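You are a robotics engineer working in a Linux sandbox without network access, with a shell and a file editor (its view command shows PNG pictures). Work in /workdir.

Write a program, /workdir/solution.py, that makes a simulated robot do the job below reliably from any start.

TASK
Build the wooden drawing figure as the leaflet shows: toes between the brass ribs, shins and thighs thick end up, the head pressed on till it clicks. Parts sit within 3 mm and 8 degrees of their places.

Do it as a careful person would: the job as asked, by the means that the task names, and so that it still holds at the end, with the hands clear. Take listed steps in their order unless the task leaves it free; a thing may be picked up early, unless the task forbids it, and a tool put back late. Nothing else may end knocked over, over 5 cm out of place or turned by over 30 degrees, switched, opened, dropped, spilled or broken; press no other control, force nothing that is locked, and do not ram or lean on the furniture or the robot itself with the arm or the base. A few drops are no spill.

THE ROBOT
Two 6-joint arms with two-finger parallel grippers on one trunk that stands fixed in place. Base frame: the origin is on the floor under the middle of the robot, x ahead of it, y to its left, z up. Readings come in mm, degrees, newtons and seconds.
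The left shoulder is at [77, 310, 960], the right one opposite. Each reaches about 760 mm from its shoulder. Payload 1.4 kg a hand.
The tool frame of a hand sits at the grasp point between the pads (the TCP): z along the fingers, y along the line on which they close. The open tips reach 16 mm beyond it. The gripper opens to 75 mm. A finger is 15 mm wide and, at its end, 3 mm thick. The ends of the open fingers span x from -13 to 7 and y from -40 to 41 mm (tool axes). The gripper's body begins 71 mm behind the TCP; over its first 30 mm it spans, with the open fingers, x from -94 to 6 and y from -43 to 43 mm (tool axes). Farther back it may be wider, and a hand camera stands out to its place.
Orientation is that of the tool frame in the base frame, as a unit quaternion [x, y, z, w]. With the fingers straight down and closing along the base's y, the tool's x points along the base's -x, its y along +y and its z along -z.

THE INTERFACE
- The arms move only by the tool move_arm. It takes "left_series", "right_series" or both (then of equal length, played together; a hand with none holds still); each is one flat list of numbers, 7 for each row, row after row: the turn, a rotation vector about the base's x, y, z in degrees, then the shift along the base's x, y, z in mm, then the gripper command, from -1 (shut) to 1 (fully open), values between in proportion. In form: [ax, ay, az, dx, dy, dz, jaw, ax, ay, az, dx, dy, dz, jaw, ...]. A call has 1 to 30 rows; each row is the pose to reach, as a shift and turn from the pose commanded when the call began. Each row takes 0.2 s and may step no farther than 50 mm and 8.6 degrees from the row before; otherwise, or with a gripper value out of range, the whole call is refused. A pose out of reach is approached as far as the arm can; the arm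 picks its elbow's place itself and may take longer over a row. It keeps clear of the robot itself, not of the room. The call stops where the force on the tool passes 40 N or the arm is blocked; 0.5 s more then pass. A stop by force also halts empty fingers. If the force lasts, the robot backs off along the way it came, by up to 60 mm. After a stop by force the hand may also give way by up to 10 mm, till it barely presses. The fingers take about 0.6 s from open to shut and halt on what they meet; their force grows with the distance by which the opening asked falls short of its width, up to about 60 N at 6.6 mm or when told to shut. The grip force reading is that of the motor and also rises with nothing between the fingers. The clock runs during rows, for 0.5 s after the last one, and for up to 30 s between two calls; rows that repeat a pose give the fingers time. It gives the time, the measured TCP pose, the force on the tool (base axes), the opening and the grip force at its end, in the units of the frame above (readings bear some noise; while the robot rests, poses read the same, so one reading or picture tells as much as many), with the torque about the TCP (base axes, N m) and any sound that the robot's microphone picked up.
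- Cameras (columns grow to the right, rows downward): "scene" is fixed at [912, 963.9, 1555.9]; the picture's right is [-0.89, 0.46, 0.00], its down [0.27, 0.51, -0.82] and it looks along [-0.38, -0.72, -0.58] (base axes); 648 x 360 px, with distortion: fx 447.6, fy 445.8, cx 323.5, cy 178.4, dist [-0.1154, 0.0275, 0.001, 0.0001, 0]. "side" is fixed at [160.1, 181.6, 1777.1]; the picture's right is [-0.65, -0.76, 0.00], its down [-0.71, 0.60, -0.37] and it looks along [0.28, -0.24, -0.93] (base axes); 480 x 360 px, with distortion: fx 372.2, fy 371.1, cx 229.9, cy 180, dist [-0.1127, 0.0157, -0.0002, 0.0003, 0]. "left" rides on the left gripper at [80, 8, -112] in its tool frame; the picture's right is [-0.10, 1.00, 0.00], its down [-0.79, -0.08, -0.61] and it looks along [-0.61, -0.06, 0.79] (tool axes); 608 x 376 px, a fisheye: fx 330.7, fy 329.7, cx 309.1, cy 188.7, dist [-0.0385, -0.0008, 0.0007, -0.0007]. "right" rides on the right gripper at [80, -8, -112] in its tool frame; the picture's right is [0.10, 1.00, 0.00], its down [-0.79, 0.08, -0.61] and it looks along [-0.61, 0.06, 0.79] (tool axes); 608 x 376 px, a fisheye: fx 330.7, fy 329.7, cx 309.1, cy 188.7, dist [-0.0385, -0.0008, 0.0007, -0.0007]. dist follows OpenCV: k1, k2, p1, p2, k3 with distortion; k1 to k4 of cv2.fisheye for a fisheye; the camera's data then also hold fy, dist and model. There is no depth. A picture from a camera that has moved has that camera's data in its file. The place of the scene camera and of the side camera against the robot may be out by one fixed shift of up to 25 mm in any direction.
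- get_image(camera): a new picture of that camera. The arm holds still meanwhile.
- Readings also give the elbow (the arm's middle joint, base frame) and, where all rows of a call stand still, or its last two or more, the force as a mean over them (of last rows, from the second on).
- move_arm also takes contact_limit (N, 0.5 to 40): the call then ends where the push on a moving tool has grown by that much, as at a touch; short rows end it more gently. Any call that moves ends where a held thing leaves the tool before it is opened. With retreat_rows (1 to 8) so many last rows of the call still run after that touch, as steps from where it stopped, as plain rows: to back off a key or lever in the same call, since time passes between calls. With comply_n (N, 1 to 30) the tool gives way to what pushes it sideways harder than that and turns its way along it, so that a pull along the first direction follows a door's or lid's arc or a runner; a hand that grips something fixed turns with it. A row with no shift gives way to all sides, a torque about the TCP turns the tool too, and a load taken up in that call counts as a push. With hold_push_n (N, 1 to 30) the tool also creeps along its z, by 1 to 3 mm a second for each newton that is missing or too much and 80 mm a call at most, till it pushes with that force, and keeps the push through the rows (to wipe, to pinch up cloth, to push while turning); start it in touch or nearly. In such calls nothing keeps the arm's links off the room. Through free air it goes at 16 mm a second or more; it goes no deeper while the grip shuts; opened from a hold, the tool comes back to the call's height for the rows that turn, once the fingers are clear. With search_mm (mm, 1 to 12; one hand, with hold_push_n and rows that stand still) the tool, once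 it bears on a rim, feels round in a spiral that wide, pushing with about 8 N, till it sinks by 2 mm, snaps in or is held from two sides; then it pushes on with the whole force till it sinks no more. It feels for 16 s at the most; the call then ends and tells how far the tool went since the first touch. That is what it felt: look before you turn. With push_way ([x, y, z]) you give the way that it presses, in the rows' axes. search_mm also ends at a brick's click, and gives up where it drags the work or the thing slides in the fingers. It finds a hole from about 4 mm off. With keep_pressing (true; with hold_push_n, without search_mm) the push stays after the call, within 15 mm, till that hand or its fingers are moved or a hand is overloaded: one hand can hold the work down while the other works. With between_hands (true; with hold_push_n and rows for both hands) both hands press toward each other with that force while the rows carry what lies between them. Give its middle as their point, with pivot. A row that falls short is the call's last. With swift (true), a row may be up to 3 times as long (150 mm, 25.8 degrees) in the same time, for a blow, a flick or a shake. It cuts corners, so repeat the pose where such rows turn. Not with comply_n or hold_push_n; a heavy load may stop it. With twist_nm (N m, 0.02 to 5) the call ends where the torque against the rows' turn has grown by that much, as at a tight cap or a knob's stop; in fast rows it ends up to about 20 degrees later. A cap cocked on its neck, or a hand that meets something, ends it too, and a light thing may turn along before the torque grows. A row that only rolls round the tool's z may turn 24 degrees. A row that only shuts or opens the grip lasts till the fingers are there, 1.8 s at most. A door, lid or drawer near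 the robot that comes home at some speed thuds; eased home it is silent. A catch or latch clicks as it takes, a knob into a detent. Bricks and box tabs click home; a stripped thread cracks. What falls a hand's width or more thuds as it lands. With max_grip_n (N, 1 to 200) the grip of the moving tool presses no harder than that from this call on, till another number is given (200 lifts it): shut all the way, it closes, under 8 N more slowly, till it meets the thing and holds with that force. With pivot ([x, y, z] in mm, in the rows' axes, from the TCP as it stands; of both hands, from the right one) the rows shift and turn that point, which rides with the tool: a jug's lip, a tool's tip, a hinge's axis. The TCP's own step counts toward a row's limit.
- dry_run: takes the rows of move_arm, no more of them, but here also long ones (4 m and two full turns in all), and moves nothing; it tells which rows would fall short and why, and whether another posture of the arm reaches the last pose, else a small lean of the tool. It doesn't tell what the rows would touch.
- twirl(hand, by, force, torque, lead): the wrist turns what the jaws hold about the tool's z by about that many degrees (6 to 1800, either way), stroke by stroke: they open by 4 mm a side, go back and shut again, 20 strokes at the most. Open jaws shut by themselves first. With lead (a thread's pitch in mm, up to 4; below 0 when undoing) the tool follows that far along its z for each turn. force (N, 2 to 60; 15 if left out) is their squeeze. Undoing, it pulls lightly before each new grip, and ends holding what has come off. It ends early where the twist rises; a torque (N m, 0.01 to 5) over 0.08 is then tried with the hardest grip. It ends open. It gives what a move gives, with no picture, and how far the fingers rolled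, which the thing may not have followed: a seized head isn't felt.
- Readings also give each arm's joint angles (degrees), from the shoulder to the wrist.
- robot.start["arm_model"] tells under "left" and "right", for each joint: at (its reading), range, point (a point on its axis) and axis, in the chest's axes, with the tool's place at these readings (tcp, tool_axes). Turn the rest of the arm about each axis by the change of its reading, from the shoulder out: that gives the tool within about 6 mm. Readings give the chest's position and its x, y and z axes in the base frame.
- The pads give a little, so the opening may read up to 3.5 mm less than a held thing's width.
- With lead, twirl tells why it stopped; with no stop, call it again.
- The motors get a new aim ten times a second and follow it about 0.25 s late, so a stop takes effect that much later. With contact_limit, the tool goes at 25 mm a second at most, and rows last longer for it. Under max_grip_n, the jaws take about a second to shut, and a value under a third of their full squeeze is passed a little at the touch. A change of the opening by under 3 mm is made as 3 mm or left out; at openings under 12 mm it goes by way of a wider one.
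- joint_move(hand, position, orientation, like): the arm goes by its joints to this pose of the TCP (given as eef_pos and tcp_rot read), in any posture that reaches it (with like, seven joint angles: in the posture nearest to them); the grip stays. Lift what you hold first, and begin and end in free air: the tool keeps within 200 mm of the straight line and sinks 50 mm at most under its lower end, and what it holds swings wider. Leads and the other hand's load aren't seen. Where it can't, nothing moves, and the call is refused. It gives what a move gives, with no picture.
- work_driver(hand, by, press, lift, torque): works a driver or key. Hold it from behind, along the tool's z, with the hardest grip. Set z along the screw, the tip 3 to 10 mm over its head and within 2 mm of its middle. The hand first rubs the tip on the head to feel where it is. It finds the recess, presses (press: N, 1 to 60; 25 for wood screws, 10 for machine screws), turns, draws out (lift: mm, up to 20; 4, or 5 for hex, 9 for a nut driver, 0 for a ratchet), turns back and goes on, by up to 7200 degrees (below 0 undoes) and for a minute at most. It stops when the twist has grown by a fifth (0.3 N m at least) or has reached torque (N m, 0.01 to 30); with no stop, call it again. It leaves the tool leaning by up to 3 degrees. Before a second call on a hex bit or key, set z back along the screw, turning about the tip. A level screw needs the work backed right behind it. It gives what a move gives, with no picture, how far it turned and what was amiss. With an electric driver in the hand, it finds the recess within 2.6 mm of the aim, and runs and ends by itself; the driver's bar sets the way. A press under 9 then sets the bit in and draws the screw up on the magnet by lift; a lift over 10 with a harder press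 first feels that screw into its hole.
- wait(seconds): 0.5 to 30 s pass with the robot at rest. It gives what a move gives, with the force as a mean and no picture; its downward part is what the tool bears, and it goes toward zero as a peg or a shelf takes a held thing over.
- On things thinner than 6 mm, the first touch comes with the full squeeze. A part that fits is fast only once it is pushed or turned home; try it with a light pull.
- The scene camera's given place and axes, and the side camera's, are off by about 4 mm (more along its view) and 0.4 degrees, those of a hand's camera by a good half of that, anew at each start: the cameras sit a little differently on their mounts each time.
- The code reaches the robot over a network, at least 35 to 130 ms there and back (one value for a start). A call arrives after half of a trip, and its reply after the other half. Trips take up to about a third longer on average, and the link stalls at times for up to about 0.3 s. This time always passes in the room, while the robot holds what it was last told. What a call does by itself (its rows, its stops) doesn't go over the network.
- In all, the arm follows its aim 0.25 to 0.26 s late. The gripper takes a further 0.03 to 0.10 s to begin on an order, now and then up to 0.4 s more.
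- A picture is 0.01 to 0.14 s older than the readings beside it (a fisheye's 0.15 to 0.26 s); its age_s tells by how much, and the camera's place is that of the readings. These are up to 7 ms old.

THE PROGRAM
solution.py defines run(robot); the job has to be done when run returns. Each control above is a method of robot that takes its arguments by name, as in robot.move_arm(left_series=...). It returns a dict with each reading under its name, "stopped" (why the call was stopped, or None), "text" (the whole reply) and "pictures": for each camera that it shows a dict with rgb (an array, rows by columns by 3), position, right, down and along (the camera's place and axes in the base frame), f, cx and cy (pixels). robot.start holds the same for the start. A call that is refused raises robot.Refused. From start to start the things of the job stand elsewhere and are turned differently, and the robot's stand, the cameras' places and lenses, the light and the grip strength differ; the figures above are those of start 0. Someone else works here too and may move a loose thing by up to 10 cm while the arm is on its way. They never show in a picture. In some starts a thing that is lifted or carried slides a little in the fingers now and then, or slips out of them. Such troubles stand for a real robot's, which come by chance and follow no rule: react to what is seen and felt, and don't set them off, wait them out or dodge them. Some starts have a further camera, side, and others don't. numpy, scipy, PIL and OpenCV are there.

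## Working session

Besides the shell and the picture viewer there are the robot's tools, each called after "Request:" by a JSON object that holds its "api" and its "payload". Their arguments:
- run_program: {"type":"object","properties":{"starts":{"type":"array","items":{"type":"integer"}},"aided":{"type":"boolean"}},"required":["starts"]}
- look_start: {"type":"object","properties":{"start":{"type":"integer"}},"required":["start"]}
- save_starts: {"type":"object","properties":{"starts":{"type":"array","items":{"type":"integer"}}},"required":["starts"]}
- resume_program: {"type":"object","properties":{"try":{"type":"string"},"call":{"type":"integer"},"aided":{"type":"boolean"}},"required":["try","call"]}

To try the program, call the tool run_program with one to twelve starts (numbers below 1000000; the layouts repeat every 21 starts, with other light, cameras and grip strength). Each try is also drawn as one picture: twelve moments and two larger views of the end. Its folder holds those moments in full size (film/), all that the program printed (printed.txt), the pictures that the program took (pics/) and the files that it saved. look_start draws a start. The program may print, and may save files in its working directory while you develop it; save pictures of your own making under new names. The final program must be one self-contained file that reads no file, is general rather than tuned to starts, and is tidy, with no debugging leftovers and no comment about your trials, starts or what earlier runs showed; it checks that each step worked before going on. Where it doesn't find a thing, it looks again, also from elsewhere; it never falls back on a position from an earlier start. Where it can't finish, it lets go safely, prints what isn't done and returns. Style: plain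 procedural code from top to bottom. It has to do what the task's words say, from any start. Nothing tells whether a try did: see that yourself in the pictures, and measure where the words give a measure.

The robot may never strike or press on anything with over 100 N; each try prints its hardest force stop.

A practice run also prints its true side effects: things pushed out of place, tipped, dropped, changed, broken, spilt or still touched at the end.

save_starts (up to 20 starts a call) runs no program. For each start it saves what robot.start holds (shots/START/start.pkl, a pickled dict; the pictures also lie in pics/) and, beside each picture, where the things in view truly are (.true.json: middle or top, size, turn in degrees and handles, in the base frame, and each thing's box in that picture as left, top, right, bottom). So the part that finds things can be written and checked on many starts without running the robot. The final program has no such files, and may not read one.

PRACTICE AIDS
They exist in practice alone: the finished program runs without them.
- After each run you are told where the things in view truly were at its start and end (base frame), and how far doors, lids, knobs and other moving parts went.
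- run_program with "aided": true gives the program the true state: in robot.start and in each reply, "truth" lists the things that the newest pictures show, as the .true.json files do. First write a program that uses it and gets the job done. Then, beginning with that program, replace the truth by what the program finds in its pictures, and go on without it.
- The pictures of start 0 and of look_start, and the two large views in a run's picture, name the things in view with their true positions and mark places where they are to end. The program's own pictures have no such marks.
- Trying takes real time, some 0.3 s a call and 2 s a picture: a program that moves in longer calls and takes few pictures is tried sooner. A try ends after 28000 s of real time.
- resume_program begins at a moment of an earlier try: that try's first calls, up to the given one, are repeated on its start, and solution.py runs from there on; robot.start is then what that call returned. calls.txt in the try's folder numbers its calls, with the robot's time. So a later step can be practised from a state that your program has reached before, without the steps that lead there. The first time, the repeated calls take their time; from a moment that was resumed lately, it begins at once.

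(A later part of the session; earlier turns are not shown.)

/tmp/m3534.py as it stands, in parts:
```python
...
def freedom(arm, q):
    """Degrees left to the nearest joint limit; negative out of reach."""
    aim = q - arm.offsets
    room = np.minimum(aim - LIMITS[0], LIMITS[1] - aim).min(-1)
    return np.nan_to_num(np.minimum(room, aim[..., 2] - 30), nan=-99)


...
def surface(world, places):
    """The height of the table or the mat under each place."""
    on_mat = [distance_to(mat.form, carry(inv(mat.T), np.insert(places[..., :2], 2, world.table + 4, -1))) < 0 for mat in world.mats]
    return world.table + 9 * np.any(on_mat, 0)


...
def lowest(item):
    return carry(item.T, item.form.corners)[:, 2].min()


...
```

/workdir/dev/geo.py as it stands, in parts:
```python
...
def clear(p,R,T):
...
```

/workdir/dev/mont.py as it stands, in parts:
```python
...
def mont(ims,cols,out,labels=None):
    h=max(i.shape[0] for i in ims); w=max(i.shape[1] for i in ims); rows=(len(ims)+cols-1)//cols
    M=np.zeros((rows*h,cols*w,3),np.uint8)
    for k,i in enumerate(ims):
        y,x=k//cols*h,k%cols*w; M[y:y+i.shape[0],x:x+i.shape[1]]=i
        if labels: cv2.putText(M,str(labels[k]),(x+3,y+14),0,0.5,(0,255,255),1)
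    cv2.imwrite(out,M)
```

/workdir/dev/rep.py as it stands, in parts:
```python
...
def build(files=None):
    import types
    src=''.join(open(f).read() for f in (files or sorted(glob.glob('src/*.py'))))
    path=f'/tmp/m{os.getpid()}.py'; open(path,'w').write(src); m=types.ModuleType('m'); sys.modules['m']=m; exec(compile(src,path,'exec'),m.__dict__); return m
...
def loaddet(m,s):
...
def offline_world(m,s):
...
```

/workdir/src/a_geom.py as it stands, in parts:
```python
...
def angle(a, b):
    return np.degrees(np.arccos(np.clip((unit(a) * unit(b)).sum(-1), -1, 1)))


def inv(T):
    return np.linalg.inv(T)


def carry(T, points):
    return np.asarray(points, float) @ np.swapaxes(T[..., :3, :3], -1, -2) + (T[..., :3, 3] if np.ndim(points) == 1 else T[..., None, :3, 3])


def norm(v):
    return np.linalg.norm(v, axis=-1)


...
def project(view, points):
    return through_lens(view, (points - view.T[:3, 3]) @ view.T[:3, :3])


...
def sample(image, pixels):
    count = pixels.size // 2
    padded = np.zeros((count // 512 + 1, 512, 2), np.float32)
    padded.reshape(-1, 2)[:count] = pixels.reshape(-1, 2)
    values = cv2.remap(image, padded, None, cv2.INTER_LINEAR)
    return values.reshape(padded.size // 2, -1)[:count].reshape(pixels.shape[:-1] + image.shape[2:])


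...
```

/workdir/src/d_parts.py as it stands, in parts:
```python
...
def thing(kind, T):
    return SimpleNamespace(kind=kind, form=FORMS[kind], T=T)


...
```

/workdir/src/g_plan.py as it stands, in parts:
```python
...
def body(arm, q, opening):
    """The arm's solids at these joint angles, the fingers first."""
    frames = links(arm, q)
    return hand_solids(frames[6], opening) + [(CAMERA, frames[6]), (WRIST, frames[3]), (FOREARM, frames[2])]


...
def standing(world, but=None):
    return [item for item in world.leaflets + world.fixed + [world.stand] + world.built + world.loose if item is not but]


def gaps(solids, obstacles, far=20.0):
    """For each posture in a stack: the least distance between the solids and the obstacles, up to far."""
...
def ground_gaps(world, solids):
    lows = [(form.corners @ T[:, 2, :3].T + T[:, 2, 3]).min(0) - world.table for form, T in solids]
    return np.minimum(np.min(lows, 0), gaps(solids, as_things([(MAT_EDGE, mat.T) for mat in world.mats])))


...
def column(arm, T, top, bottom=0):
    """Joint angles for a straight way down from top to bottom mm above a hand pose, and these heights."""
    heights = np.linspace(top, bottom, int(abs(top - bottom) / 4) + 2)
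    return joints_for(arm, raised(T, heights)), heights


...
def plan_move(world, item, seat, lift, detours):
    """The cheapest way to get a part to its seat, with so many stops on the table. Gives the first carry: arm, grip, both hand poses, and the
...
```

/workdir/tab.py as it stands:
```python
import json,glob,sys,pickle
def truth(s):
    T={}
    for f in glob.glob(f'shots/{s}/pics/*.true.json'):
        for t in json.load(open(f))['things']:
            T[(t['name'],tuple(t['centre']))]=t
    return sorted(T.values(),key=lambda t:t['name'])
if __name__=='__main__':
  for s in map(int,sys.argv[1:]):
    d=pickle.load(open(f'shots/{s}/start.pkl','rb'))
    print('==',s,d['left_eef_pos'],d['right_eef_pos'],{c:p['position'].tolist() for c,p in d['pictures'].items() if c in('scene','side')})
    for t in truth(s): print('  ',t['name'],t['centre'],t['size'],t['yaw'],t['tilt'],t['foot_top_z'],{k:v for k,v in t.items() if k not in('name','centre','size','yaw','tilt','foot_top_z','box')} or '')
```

```bash
cd /workdir; cat dev/rep.py dev/tap.py dev/plan1.py dev/all.sh dev/det1.py dev/cal.py dev/mont.py; ls runs dev; ls start0/pics
```

```text
import sys,pickle,os,glob,json,time,importlib
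import numpy as np, cv2
os.chdir('/workdir'); sys.path[:0]=['/workdir','/workdir/dev']
np.set_printoptions(precision=2,suppress=True,linewidth=200)
from mont import mont
from tab import truth
def build(files=None):
    import types
    src=''.join(open(f).read() for f in (files or sorted(glob.glob('src/*.py'))))
    path=f'/tmp/m{os.getpid()}.py'; open(path,'w').write(src); m=types.ModuleType('m'); sys.modules['m']=m; exec(compile(src,path,'exec'),m.__dict__); return m
class Done(BaseException): pass
class Replay:
    class Refused(Exception): pass
    def __init__(s,run):
        s.dir=glob.glob(f'runs/{run}')[0]; s.log=pickle.load(open(s.dir+'/log.pkl','rb')); s.start=s.log[0][2]; s.i=0
        s.pics=sorted([f for f in glob.glob(s.dir+'/pics/*.png') if not os.path.basename(f).startswith('000')],key=lambda f:int(os.path.basename(f).split('_')[0])); s.np=0
    def __getattr__(s,name):
        if name.startswith('__'): raise AttributeError
        def call(**k):
            s.i+=1
            if s.i>=len(s.log) or s.log[s.i][0]!=name: raise Done(f'{s.i} {name}')
            r=s.log[s.i][2]
            if isinstance(r,str): raise s.Refused(r)
            if name=='get_image':
                c=k['camera']; f=s.pics[s.np]; s.np+=1
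                if c not in f: raise Done(f'{s.i} camera')
                r={**r,'pictures':{c:{**r['pictures'][c],'rgb':np.ascontiguousarray(cv2.imread(f)[...,::-1])}}}
            return r
        return call
def overlay(m,v,items,X,half,size=300):
    z=m.unit(X-v.T[:3,3]); x=m.unit(np.cross(z,m.UP)); y=np.cross(z,x); g=np.linspace(-half,half,size)
    im=cv2.remap(np.ascontiguousarray(v.rgb[...,::-1]),m.project(v,X+g[None,:,None]*x+g[:,None,None]*y).astype(np.float32),None,cv2.INTER_CUBIC)
    for form,T in items:
        P=m.outline(form,T,v)[0]; rim=np.ones(len(P)); D=P-v.T[:3,3]; D=D/(D@z)[:,None]*m.norm(X-v.T[:3,3])
        for a,b,r in zip(D@x,D@y,rim):
            if abs(a)<half and abs(b)<half: cv2.circle(im,(int(round((a/half+1)/2*(size-1)*4)),int(round((b/half+1)/2*(size-1)*4))),3,(255,0,255) if r else (255,255,0),-1,cv2.LINE_AA,2)
    return im
def top(m,v,z=730,res=1.,box=(200,900,-650,720)):
    X,Y=np.meshgrid(np.arange(box[1],box[0],-res),np.arange(box[3],box[2],-res),indexing='ij'); uv=m.project(v,np.dstack([X,Y,np.full_like(X,z)])).astype(np.float32)
    return cv2.remap(np.ascontiguousarray(v.rgb[...,::-1]),uv,None,cv2.INTER_LINEAR),cv2.remap(m.open_pixels(v),uv,None,cv2.INTER_NEAREST)
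def load(m,s):
    arms,views,P=pickle.load(open(f'dev/cal{s}.pkl','rb'))
    for v in views: v.tones=m.tones(v.rgb); v.edges=m.edge_field(v.tones); v.free=m.open_pixels(v); v.fields={}; v.known=[]
    return arms,views,P
KIND={'figure stand':'stand','large waist ball':'waist','small joint ball':'ball','wooden arm':'arm','wooden chest':'chest','wooden foot':'foot','wooden pelvis':'pelvis','wooden shin':'shin','wooden thigh':'thigh'}
def true_things(m,s):
    out=[]
    for t in truth(s):
        k=KIND[t['name']]; f=m.FORMS[k]; T=m.pose(t['centre'])@m.spin('z',t['yaw'])@m.pose(-(f.corners.min(0)+f.corners.max(0))/2); it=m.thing(k,T); it.tilt=t['tilt']; it.c=np.array(t['centre']); it.yaw=t['yaw']; out.append(it)
    return out

def draw(m,v,items,k=1):
    im=cv2.resize(np.ascontiguousarray(v.rgb[...,::-1]),None,fx=k,fy=k,interpolation=cv2.INTER_CUBIC)
    for it in items:
        for p in m.outline(it.form,it.T,v,m.in_the_way(v,[]))[1]: cv2.circle(im,tuple(int(round(c*4)) for c in (p+.5)*k-.5),2,(255,0,255),-1,cv2.LINE_AA,2)
    return np.ascontiguousarray(im[::-1,::-1])
def box_middle(m,it): return m.carry(it.T,(it.form.corners.min(0)+it.form.corners.max(0))/2)
def loaddet(m,s):
    arms,views,w,C=pickle.load(open(f'dev/det{s}.pkl','rb'))
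    for v in views: v.tones=m.tones(v.rgb); v.edges=m.edge_field(v.tones); v.fields={}; v.known=[]
    for it in C+w.mats+w.leaflets+[w.stand]: it.form=m.FORMS[it.kind]
    TT=[x for x in true_things(m,s)]
    A=[(x.c[:2],box_middle(m,it)[:2]) for it in C for x in TT if x.kind==it.kind and x.kind in('thigh','shin','chest','pelvis','waist') and it.score>15 and m.norm((box_middle(m,it)-x.c)[:2])<40]
    M=cv2.estimateAffinePartial2D(*map(np.array,zip(*A)))[0]
    for x in TT:
        c=np.r_[M@np.r_[x.c[:2],1],x.c[2]-730+w.table]; x.T=m.turned_about(x.c,(0,0,np.degrees(np.arctan2(M[1,0],M[0,0]))),c-x.c)@x.T; x.c0=x.c; x.c=c
    return arms,views,w,C,TT
def offline_world(m,s):
    arms,views,w,C,TT=loaddet(m,s); w.arms=arms; w.built=[]; w.loose=[]; w.fixed=[]; w.vacated=[]
    for k in sorted(set(m.KIT)-{'arm'}): w.loose+=[c for c in C if c.kind==k][:m.KIT.count(k)]
    rack=[c for c in C if c.kind=='rack'][0]; w.fixed=[m.thing('holder',rack.T)]; w.loose+=[m.thing('arm',rack.T@T) for T in m.ON_RACK]
    for it in w.loose:
        x=min(TT,key=lambda x:m.norm(x.c-box_middle(m,it)))
        if x.kind==it.kind and x.tilt in(0,180): it.T=x.T; it.T[2,3]=m.surface(w,it.T[:2,3]) if it.kind!='foot' else it.T[2,3]
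        elif it.kind!='arm': it.T=m.raised(it.T,max(0,w.table-m.lowest(it)))
    for a in arms: a.read=m.for_side(a,m.HOME); a.held=None
    return w,views


import pickle as _pickle, time as _time, traceback as _tb
np.set_printoptions(precision=2, suppress=True, linewidth=200)
class _Tap:
    def __init__(s, r):
        s.r = r; s.start = r.start; s.Refused = r.Refused; s.log = [('start', {}, s.slim(r.start))]
    def slim(s, r):
        return {**r, 'pictures': {c: {k: v for k, v in p.items() if k != 'rgb'} for c, p in r.get('pictures', {}).items()}}
    def __getattr__(s, name):
        def call(**k):
            try: r = getattr(s.r, name)(**k)
            except s.Refused as e:
                s.log.append((name, k, str(e))); raise
            s.log.append((name, k, s.slim(r))); return r
        return call
_run = run
def run(robot):
    global TAP
    TAP = _Tap(robot); t = _time.time()
    try: _run(TAP)
    except Exception: print(_tb.format_exc())
    _pickle.dump(TAP.log, open('log.pkl', 'wb')); print('real %.0f cpu %.0f' % (_time.time() - t, _time.process_time()))
from rep import *
m=build()
def pitch(T): return np.degrees(np.arctan2(-T[2,0],-T[2,2]))
for s in map(int,sys.argv[1:]):
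    w,views=offline_world(m,s); line=''; t0=time.time()
    for kind,base,rel,lift in m.STEPS:
        B=w.stand if base=='stand' else [b for b in w.built if b.kind==base][0]; seat=B.T@rel
        it=[x for x in w.loose if x.kind==kind][0]; t=time.time()
        for d in range(3):
            p=m.plan_move(w,it,seat,lift,d)
            if p: break
        line+=f' {kind}'+(f'{"+"*d}:{p.arm.name[0]} {pitch(p.start):.0f}'+(f'>{pitch(p.end):.0f}' if abs(pitch(p.end)-pitch(p.start))>5 else '')+(f' f{p.stop:.0f}' if p.stop else '')+f' c{p.cost:.0f}'+(f' w{p.grip.width:.0f}' if kind in('foot','pelvis','chest','arm') else '') if p else ':FAIL')+(f' t{time.time()-t:.0f}' if time.time()-t>5 else '')+' |'
        w.loose=[x for x in w.loose if x is not it]; w.vacated.append(it.T[:3,3]); w.built.append(m.thing(kind,seat))
    print(s,line,'%.0fs'%(time.time()-t0),flush=True)
export OMP_NUM_THREADS=1 OPENBLAS_NUM_THREADS=1
python3 $1 0 1 2 3 4 5 6 7 > /tmp/c1.txt 2>&1 & python3 $1 8 9 10 12 13 18 19 20 > /tmp/c2.txt 2>&1; wait; cat /tmp/c1.txt /tmp/c2.txt
from rep import *
from types import SimpleNamespace as NS
m=build()
for s in map(int,sys.argv[1:]):
    arms,views,P=load(m,s); t=time.time()
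    w=NS(mats=m.level(arms,views)); w.table=w.mats[0].T[2,3]; w.leaflets=m.find_leaflets(w,views); w.stand=m.find_stand(w,views[14:]); t1=time.time()
    C=m.find_parts(w,views,[k for k in m.KIT if k!='arm']+['rack'],w.leaflets+[w.stand])
    TT=[x for x in true_things(m,s) if x.kind!='arm']
    A=[(box_middle(m,it)[:2],x.c[:2]) for it in C for x in TT if x.kind==it.kind=='thigh' or x.kind==it.kind=='shin' or x.kind==it.kind=='chest' or x.kind==it.kind=='pelvis' if m.norm((box_middle(m,it)-x.c)[:2])<40]
    M=cv2.estimateAffinePartial2D(*map(np.array,zip(*A)))[0]; al=lambda it:M@np.r_[box_middle(m,it)[:2],1]
    st=[x for x in TT if x.kind=='stand'][0]
    line=''; 
    for it in C[:19]:
        x=min(TT,key=lambda x:m.norm(x.c[:2]-al(it))); d=m.norm(x.c[:2]-al(it)); tilt=m.angle(it.T[:3,2],m.UP); it.ok=d<6 and x.kind==it.kind
        if it.kind in('ball','waist'): tilt=min(tilt,180-tilt)
        if it.ok: x.found=1; line+=f' {it.kind}{it.score:.0f}'+(f'(T{tilt:.0f}/{x.tilt})' if abs(tilt-x.tilt)>10 else '')
        elif it.kind in('head','rack'): line+=f' {it.kind}{it.score:.0f}(T{tilt:.0f})'
        else: line+=f' !!{it.kind}{it.score:.0f}({x.kind if d<25 else al(it).round()})'
    print('start',s,'t %.0f %.0f'%(t1-t,time.time()-t1),'stand',(al(w.stand)-st.c[:2]).round(),((m.heading_of(w.stand.T)-st.yaw+90)%360-90).round(),[l.T[:2,3].round().tolist() for l in w.leaflets],'MISSED',[(x.kind,x.c[:2].tolist()) for x in TT if not hasattr(x,'found') and x.kind!='stand'],'\n  ',line)
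    for v in views: del v.tones,v.edges,v.fields
    pickle.dump((arms,views,w,C),open(f'dev/det{s}.pkl','wb'))
from rep import *
m=build()
for s in map(int,sys.argv[1:]):
    r=Replay(f'01[23]_start{s}'); arms=[m.new_arm(r,n) for n in('left','right')]; views=m.survey(arms); t=time.time()
    e=m.calibrate(arms,views); P=None
    print(s,'t %.1f e %.2f'%(time.time()-t,e))
    for a in arms: print('   ',a.offsets,a.base[:3,3]-a.nominal.base[:3,3])
    for a in arms: a.robot=None
    for v in views: del v.marks,v.rays,v.tones,v.edges
    pickle.dump((arms,views,P),open(f'dev/cal{s}.pkl','wb'))
import cv2,numpy as np,sys
def mont(ims,cols,out,labels=None):
    h=max(i.shape[0] for i in ims); w=max(i.shape[1] for i in ims); rows=(len(ims)+cols-1)//cols
    M=np.zeros((rows*h,cols*w,3),np.uint8)
    for k,i in enumerate(ims):
        y,x=k//cols*h,k%cols*w; M[y:y+i.shape[0],x:x+i.shape[1]]=i
        if labels: cv2.putText(M,str(labels[k]),(x+3,y+14),0,0.5,(0,255,255),1)
    cv2.imwrite(out,M)
dev:
acc.py
all.sh
ba.py
ba2.py
ba3.py
base.py
cal.py
cal0.pkl
cal1.pkl
cal10.pkl
cal12.pkl
cal13.pkl
cal18.pkl
cal19.pkl
cal2.pkl
cal20.pkl
cal3.pkl
cal4.pkl
cal5.pkl
cal6.pkl
cal7.pkl
cal8.pkl
cal9.pkl
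cam.py
det0.pkl
det1.pkl
det1.py
det10.pkl
det12.pkl
det13.pkl
det18.pkl
det19.pkl
det2.pkl
det20.pkl
det3.pkl
det4.pkl
det5.pkl
det6.pkl
det7.pkl
det8.pkl
det9.pkl
dev
dims.py
dims2.py
dims3.py
expl.py
fing.py
fing2.py
fing3.py
free0.pkl
free5.pkl
free9.pkl
geo.py
geo0.pkl
geo12.pkl
geo2.py
geo2b.py
geo3.py
geo8.pkl
geob0.pkl
geob12.pkl
geob8.pkl
kin.py
lm0.pkl
lm13.pkl
lm5.pkl
mont.py
pick_survey.py
plan1.py
rep.py
runs
t1.py
t2.py
t3.py
t4.py
t_servo.py
tap.py
tr0.pkl
tr5.pkl
tr9.pkl

runs:
002_start1
004_start0
005_start0
006_start0
006_start5
006_start9
007_start0
007_start5
007_start9
008_start0
008_start12
008_start8
009_start0
009_start12
009_start8
010_start0
011_start0
012_start0
012_start1
012_start10
012_start2
012_start3
012_start4
012_start5
012_start6
012_start7
012_start8
012_start9
013_start12
013_start13
013_start18
013_start19
013_start20
000_left.json
000_left.png
000_right.json
000_right.png
000_scene.json
000_scene.png
000_side.json
000_side.png
```

View /workdir/start0/pics/000_scene.png

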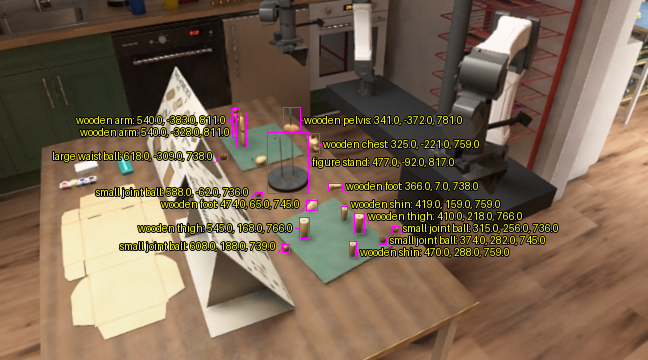

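```bash
cd /workdir; cat > /tmp/lf.py <<'E'
import sys; sys.path.insert(0,'/workdir/dev')
from rep import *
m=build()
arms,views,w,C,TT=loaddet(m,0)
ims=[]
for L in w.leaflets:
    for side in (0,1):
        pass
    # front face: from (-92,y,0) to (48,y,262)
    u=np.linspace(210,-210,840); t=np.linspace(1,0,594)
    P=np.stack(np.broadcast_arrays(-92+140*t[:,None],u[None],262*t[:,None]),-1); P=m.carry(L.T,P.reshape(-1,3)).reshape(594,840,3)
    best=max(views,key=lambda v:(m.sample(v.free,m.project(v,P[::20,::20])).mean()/m.norm(v.T[:3,3]-P[300,400])))
    ims.append(cv2.remap(np.ascontiguousarray(best.rgb[...,::-1]),m.project(best,P).astype(np.float32),None,cv2.INTER_CUBIC))
mont(ims,2,'/tmp/lf.png')
E
python3 /tmp/lf.py; ls pics | head -30
```

```text
a.png
b.png
med_left.png
med_right.png
s0_scene.png
s0_side.png
s1_scene.png
s1_side.png
top0.png
top1.png
top2.png
```

View /tmp/lf.png

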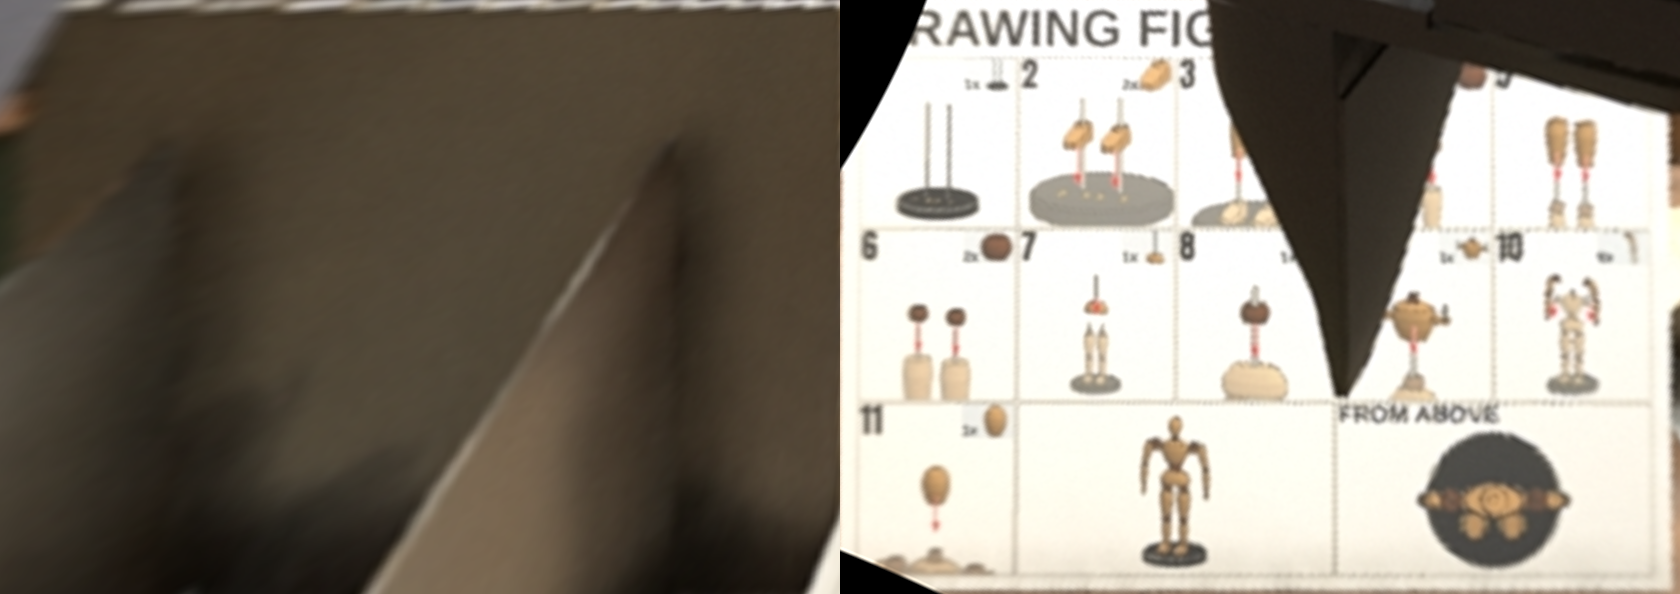

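```bash
cd /workdir; cat > dev/plan2.py <<'E'
from rep import *
import collections
m=build()
def pitch(T): return np.degrees(np.arccos(-T[2,2]))
orig=m.try_hold; LOG=[]
def th(world,arm,item,grip,hand,top,threading):
    r=orig(world,arm,item,grip,hand,top,threading); why='ok'
    if not np.isfinite(r[0]):
        q,h=m.column(arm,hand,top); u=np.minimum.accumulate(m.freedom(arm,q))>3
        if not u.all(): why='reach'
        else:
            solids=m.body(arm,q,grip.width+m.SLACK); best=(99,'')
            for n,sd in zip(('f','f','palm','cam','wrist','fore'),solids):
                for o in m.standing(world,item)+[m.thing(item.kind,hand@m.inv(grip.T)),m.TRUNK]:
                    best=min(best,(m.gaps([sd],[o]).min(),n+'-'+getattr(o,'kind','trunk')))
                best=min(best,(m.ground_gaps(world,[sd]).min()+(2.5 if n=='f' else -1.5),n+'-ground'))
            why=best[1]
    LOG.append(('seat' if threading else 'pick',why)); return r
m.try_hold=th
for s in map(int,sys.argv[1:]):
    w,views=offline_world(m,s)
    for kind,base,rel,lift in m.STEPS:
        B=w.stand if base=='stand' else [b for b in w.built if b.kind==base][0]; seat=B.T@rel
        it=[x for x in w.loose if x.kind==kind][0]; t=time.time(); LOG.clear()
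        p=m.plan_move(w,it,seat,lift,0) if kind in('ball','waist','chest','arm','head') else 1
        if not p: print(s,kind,it.T[:3,3].round(),'tilt %.0f'%m.angle(it.T[:3,2],m.UP),'low %.1f'%(m.lowest(it)-m.surface(w,it.T[:2,3])),'seat',seat[:3,3].round(),len(LOG),collections.Counter(LOG).most_common(5),flush=True)
        w.loose=[x for x in w.loose if x is not it]; w.vacated.append(it.T[:3,3]); w.built.append(m.thing(kind,seat))
E
time sh dev/all.sh dev/plan2.py
```

```text
1 ball [344.  27. 723.] tilt 0 low 0.0 seat [502.  12. 798.] 600 [(('pick', 'f-ground'), 438), (('pick', 'ok'), 107), (('pick', 'cam-ground'), 32), (('pick', 'wrist-stand'), 19), (('pick', 'palm-stand'), 4)]
1 ball [283. 213. 723.] tilt 0 low 0.0 seat [467.   4. 798.] 600 [(('pick', 'f-ground'), 452), (('pick', 'palm-thigh'), 60), (('pick', 'ok'), 49), (('pick', 'cam-trunk'), 33), (('pick', 'cam-ground'), 2)]
1 ball [327. 104. 723.] tilt 0 low 0.0 seat [502.  11. 865.] 600 [(('pick', 'f-ground'), 484), (('pick', 'ok'), 86), (('pick', 'cam-ground'), 10), (('pick', 'cam-stand'), 8), (('pick', 'cam-thigh'), 4)]
1 ball [547. 238. 733.] tilt 96 low 0.0 seat [467.   3. 865.] 518 [(('pick', 'f-ground'), 512), (('pick', 'palm-ground'), 2), (('pick', 'palm-leaflet'), 2), (('pick', 'cam-ground'), 2)]
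1 waist [ 533. -314.  729.] tilt 31 low 0.7 seat [484.   7. 905.] 306 [(('pick', 'palm-arm'), 108), (('pick', 'wrist-leaflet'), 78), (('pick', 'cam-arm'), 76), (('pick', 'f-ground'), 24), (('pick', 'palm-leaflet'), 14)]
1 head [568. -75. 736.] tilt 81 low 2.1 seat [484.   6. 979.] 258 [(('pick', 'f-head'), 57), (('pick', 'wrist-chest'), 43), (('pick', 'palm-thigh'), 35), (('pick', 'wrist-arm'), 35), (('pick', 'cam-thigh'), 33)]
3 ball [272. 189. 729.] tilt 0 low 0.0 seat [493. -26. 804.] 600 [(('pick', 'f-ground'), 342), (('pick', 'cam-trunk'), 119), (('pick', 'ok'), 81), (('pick', 'palm-thigh'), 40), (('pick', 'wrist-trunk'), 12)]
3 ball [303.  24. 729.] tilt 0 low 0.0 seat [460. -13. 871.] 600 [(('pick', 'f-ground'), 572), (('pick', 'wrist-thigh'), 20), (('pick', 'cam-ground'), 6), (('pick', 'palm-stand'), 2)]
3 ball [285. -55. 729.] tilt 0 low 0.0 seat [493. -27. 871.] 600 [(('pick', 'f-ground'), 518), (('pick', 'cam-trunk'), 48), (('pick', 'wrist-thigh'), 10), (('pick', 'cam-ground'), 8), (('pick', 'wrist-stand'), 8)]
4 ball [465.  89. 734.] tilt 0 low 0.0 seat [469. -68. 800.] 600 [(('pick', 'f-ground'), 296), (('pick', 'ok'), 87), (('pick', 'f-thigh'), 56), (('pick', 'cam-shin'), 34), (('pick', 'cam-thigh'), 32)]
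4 ball [323. 138. 734.] tilt 0 low 0.0 seat [ 453. -100.  800.] 600 [(('pick', 'f-ground'), 526), (('pick', 'ok'), 50), (('pick', 'palm-thigh'), 16), (('pick', 'palm-ground'), 8)]
4 ball [337. -64. 725.] tilt 0 low 0.0 seat [469. -68. 867.] 600 [(('pick', 'f-ground'), 532), (('pick', 'wrist-thigh'), 44), (('pick', 'cam-ground'), 14), (('pick', 'wrist-stand'), 8), (('pick', 'palm-thigh'), 2)]
4 waist [ 290. -150.  725.] tilt 0 low 0.0 seat [461. -84. 907.] 600 [(('pick', 'f-ground'), 364), (('pick', 'ok'), 116), (('pick', 'cam-trunk'), 46), (('pick', 'wrist-pelvis'), 20), (('pick', 'palm-ground'), 12)]
5 ball [337. -96. 727.] tilt 0 low 0.0 seat [ 539. -106.  868.] 600 [(('pick', 'f-ground'), 388), (('pick', 'ok'), 128), (('pick', 'cam-chest'), 40), (('pick', 'palm-chest'), 36), (('pick', 'wrist-stand'), 8)]
5 chest [ 409. -238.  736.] tilt 0 low 0.0 seat [538. -88. 925.] 0 []
6 waist [ 469. -417.  732.] tilt 0 low 0.0 seat [ 465. -128.  906.] 600 [(('pick', 'ok'), 222), (('pick', 'f-ground'), 162), (('pick', 'palm-arm'), 70), (('pick', 'cam-chest'), 52), (('seat', 'ok'), 48)]
6 chest [ 323. -391.  723.] tilt 0 low 0.0 seat [ 465. -128.  922.] 0 []
6 arm [ 544. -449.  850.] tilt 4 low 12.9 seat [ 483. -165.  951.] 0 []
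6 arm [ 537. -489.  850.] tilt 4 low 12.9 seat [447. -91. 951.] 0 []
7 ball [405.  38. 721.] tilt 0 low 0.0 seat [536.  -2. 862.] 600 [(('pick', 'f-ground'), 362), (('pick', 'ok'), 188), (('pick', 'wrist-thigh'), 24), (('pick', 'cam-ground'), 12), (('seat', 'ok'), 8)]
7 arm [ 600. -297.  848.] tilt 4 low 13.5 seat [552. -59. 948.] 0 []
7 arm [ 603. -337.  848.] tilt 4 low 13.2 seat [529.  20. 948.] 0 []
8 ball [314.  26. 722.] tilt 0 low 0.0 seat [ 451. -109.  797.] 600 [(('pick', 'f-ground'), 576), (('pick', 'cam-thigh'), 18), (('pick', 'cam-stand'), 4), (('pick', 'ok'), 2)]
8 ball [ 400. -209.  722.] tilt 0 low 0.0 seat [ 487. -109.  797.] 600 [(('pick', 'f-ground'), 433), (('pick', 'wrist-stand'), 54), (('pick', 'cam-pelvis'), 28), (('pick', 'ok'), 28), (('pick', 'palm-waist'), 12)]
8 ball [ 376. -168.  722.] tilt 0 low 0.0 seat [ 487. -109.  864.] 600 [(('pick', 'f-ground'), 472), (('pick', 'cam-pelvis'), 32), (('pick', 'palm-thigh'), 30), (('pick', 'wrist-stand'), 22), (('pick', 'wrist-thigh'), 14)]
8 chest [ 366. -412.  738.] tilt 87 low 1.4 seat [ 469. -109.  920.] 0 []
9 ball [352. -42. 722.] tilt 0 low 0.0 seat [513. -81. 797.] 600 [(('pick', 'f-ground'), 436), (('pick', 'ok'), 126), (('pick', 'cam-ground'), 20), (('pick', 'wrist-stand'), 16), (('pick', 'palm-stand'), 2)]
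9 chest [ 519. -519.  722.] tilt 0 low 0.0 seat [515. -99. 921.] 0 []
10 arm [ 557. -427.  848.] tilt 4 low 13.3 seat [513. -21. 948.] 0 []
10 arm [ 562. -387.  848.] tilt 4 low 13.5 seat [ 508. -103.  948.] 0 []
10 head [ 561. -204.  733.] tilt 83 low 1.7 seat [510. -62. 976.] 201 [(('pick', 'wrist-arm'), 60), (('pick', 'palm-arm'), 49), (('pick', 'f-head'), 37), (('pick', 'f-ground'), 14), (('pick', 'wrist-chest'), 13)]
12 ball [369.  18. 720.] tilt 0 low 0.0 seat [465. -51. 861.] 600 [(('pick', 'f-ground'), 522), (('pick', 'wrist-stand'), 46), (('pick', 'wrist-thigh'), 16), (('pick', 'cam-thigh'), 10), (('pick', 'cam-ground'), 4)]
12 arm [ 618. -329.  847.] tilt 4 low 13.5 seat [471.   7. 948.] 0 []
12 arm [ 619. -289.  846.] tilt 4 low 13.2 seat [462. -75. 947.] 0 []
13 chest [ 442. -129.  738.] tilt 0 low 0.0 seat [571.  39. 927.] 0 []
13 head [ 573. -103.  753.] tilt 84 low 3.3 seat [571.  39. 985.] 91 [(('pick', 'f-head'), 39), (('pick', 'palm-arm'), 21), (('pick', 'cam-holder'), 17), (('pick', 'palm-thigh'), 7), (('pick', 'f-arm'), 5)]
18 ball [362. 307. 720.] tilt 0 low 0.0 seat [542. 224. 791.] 600 [(('pick', 'f-ground'), 505), (('pick', 'ok'), 73), (('pick', 'wrist-stand'), 16), (('pick', 'wrist-pelvis'), 6)]
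18 ball [399. 237. 720.] tilt 0 low 0.0 seat [535. 188. 857.] 600 [(('pick', 'f-ground'), 366), (('pick', 'ok'), 118), (('pick', 'palm-pelvis'), 62), (('pick', 'wrist-thigh'), 28), (('pick', 'cam-pelvis'), 14)]
18 waist [ 533. -248.  720.] tilt 0 low 0.0 seat [538. 204. 898.] 0 []
18 chest [502. -14. 729.] tilt 0 low 0.0 seat [538. 204. 914.] 0 []
18 head [617.  36. 742.] tilt 84 low 1.8 seat [537. 202. 972.] 125 [(('pick', 'wrist-arm'), 61), (('pick', 'f-head'), 19), (('pick', 'wrist-chest'), 10), (('pick', 'fore-arm'), 10), (('pick', 'wrist-pelvis'), 9)]
19 ball [417. 481. 723.] tilt 0 low 0.0 seat [492.  65. 798.] 600 [(('pick', 'f-ground'), 374), (('pick', 'ok'), 123), (('pick', 'palm-thigh'), 55), (('pick', 'cam-thigh'), 40), (('pick', 'cam-ground'), 4)]
19 ball [479. 481. 723.] tilt 0 low 0.0 seat [458.  77. 865.] 600 [(('pick', 'f-ground'), 482), (('pick', 'ok'), 104), (('pick', 'cam-ground'), 14)]
19 ball [725.  99. 723.] tilt 0 low 0.0 seat [491.  65. 865.] 0 []
19 arm [ 591. -183.  849.] tilt 4 low 12.1 seat [513.  56. 951.] 0 []
19 arm [ 591. -223.  849.] tilt 4 low 12.6 seat [436.  85. 951.] 0 []
19 head [640. -43. 736.] tilt 85 low 2.2 seat [474.  70. 979.] 93 [(('pick', 'f-head'), 39), (('pick', 'wrist-arm'), 13), (('pick', 'cam-arm'), 9), (('pick', 'fore-arm'), 9), (('pick', 'fore-chest'), 9)]
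20 ball [375.  29. 721.] tilt 0 low 0.0 seat [497.  47. 796.] 600 [(('pick', 'f-ground'), 463), (('pick', 'ok'), 86), (('pick', 'cam-ground'), 28), (('pick', 'wrist-stand'), 19), (('pick', 'palm-stand'), 4)]
20 ball [344.  74. 721.] tilt 0 low 0.0 seat [501.  11. 796.] 600 [(('pick', 'f-ground'), 452), (('pick', 'ok'), 120), (('pick', 'wrist-stand'), 12), (('pick', 'palm-stand'), 8), (('pick', 'cam-ground'), 6)]
20 chest [ 551. -404.  721.] tilt 0 low 0.0 seat [498.  29. 919.] 0 []
20 arm [ 533. -239.  848.] tilt 4 low 12.6 seat [502. -12. 949.] 0 []
20 arm [ 533. -279.  848.] tilt 4 low 13.1 seat [494.  70. 949.] 0 []
20 head [ 526. -122.  743.] tilt 83 low 2.0 seat [498.  29. 977.] 209 [(('pick', 'f-head'), 94), (('pick', 'wrist-arm'), 40), (('pick', 'palm-arm'), 32), (('pick', 'palm-thigh'), 9), (('pick', 'wrist-chest'), 9)]
real	5m35.623s
user	10m50.560s
sys	0m0.688s
```

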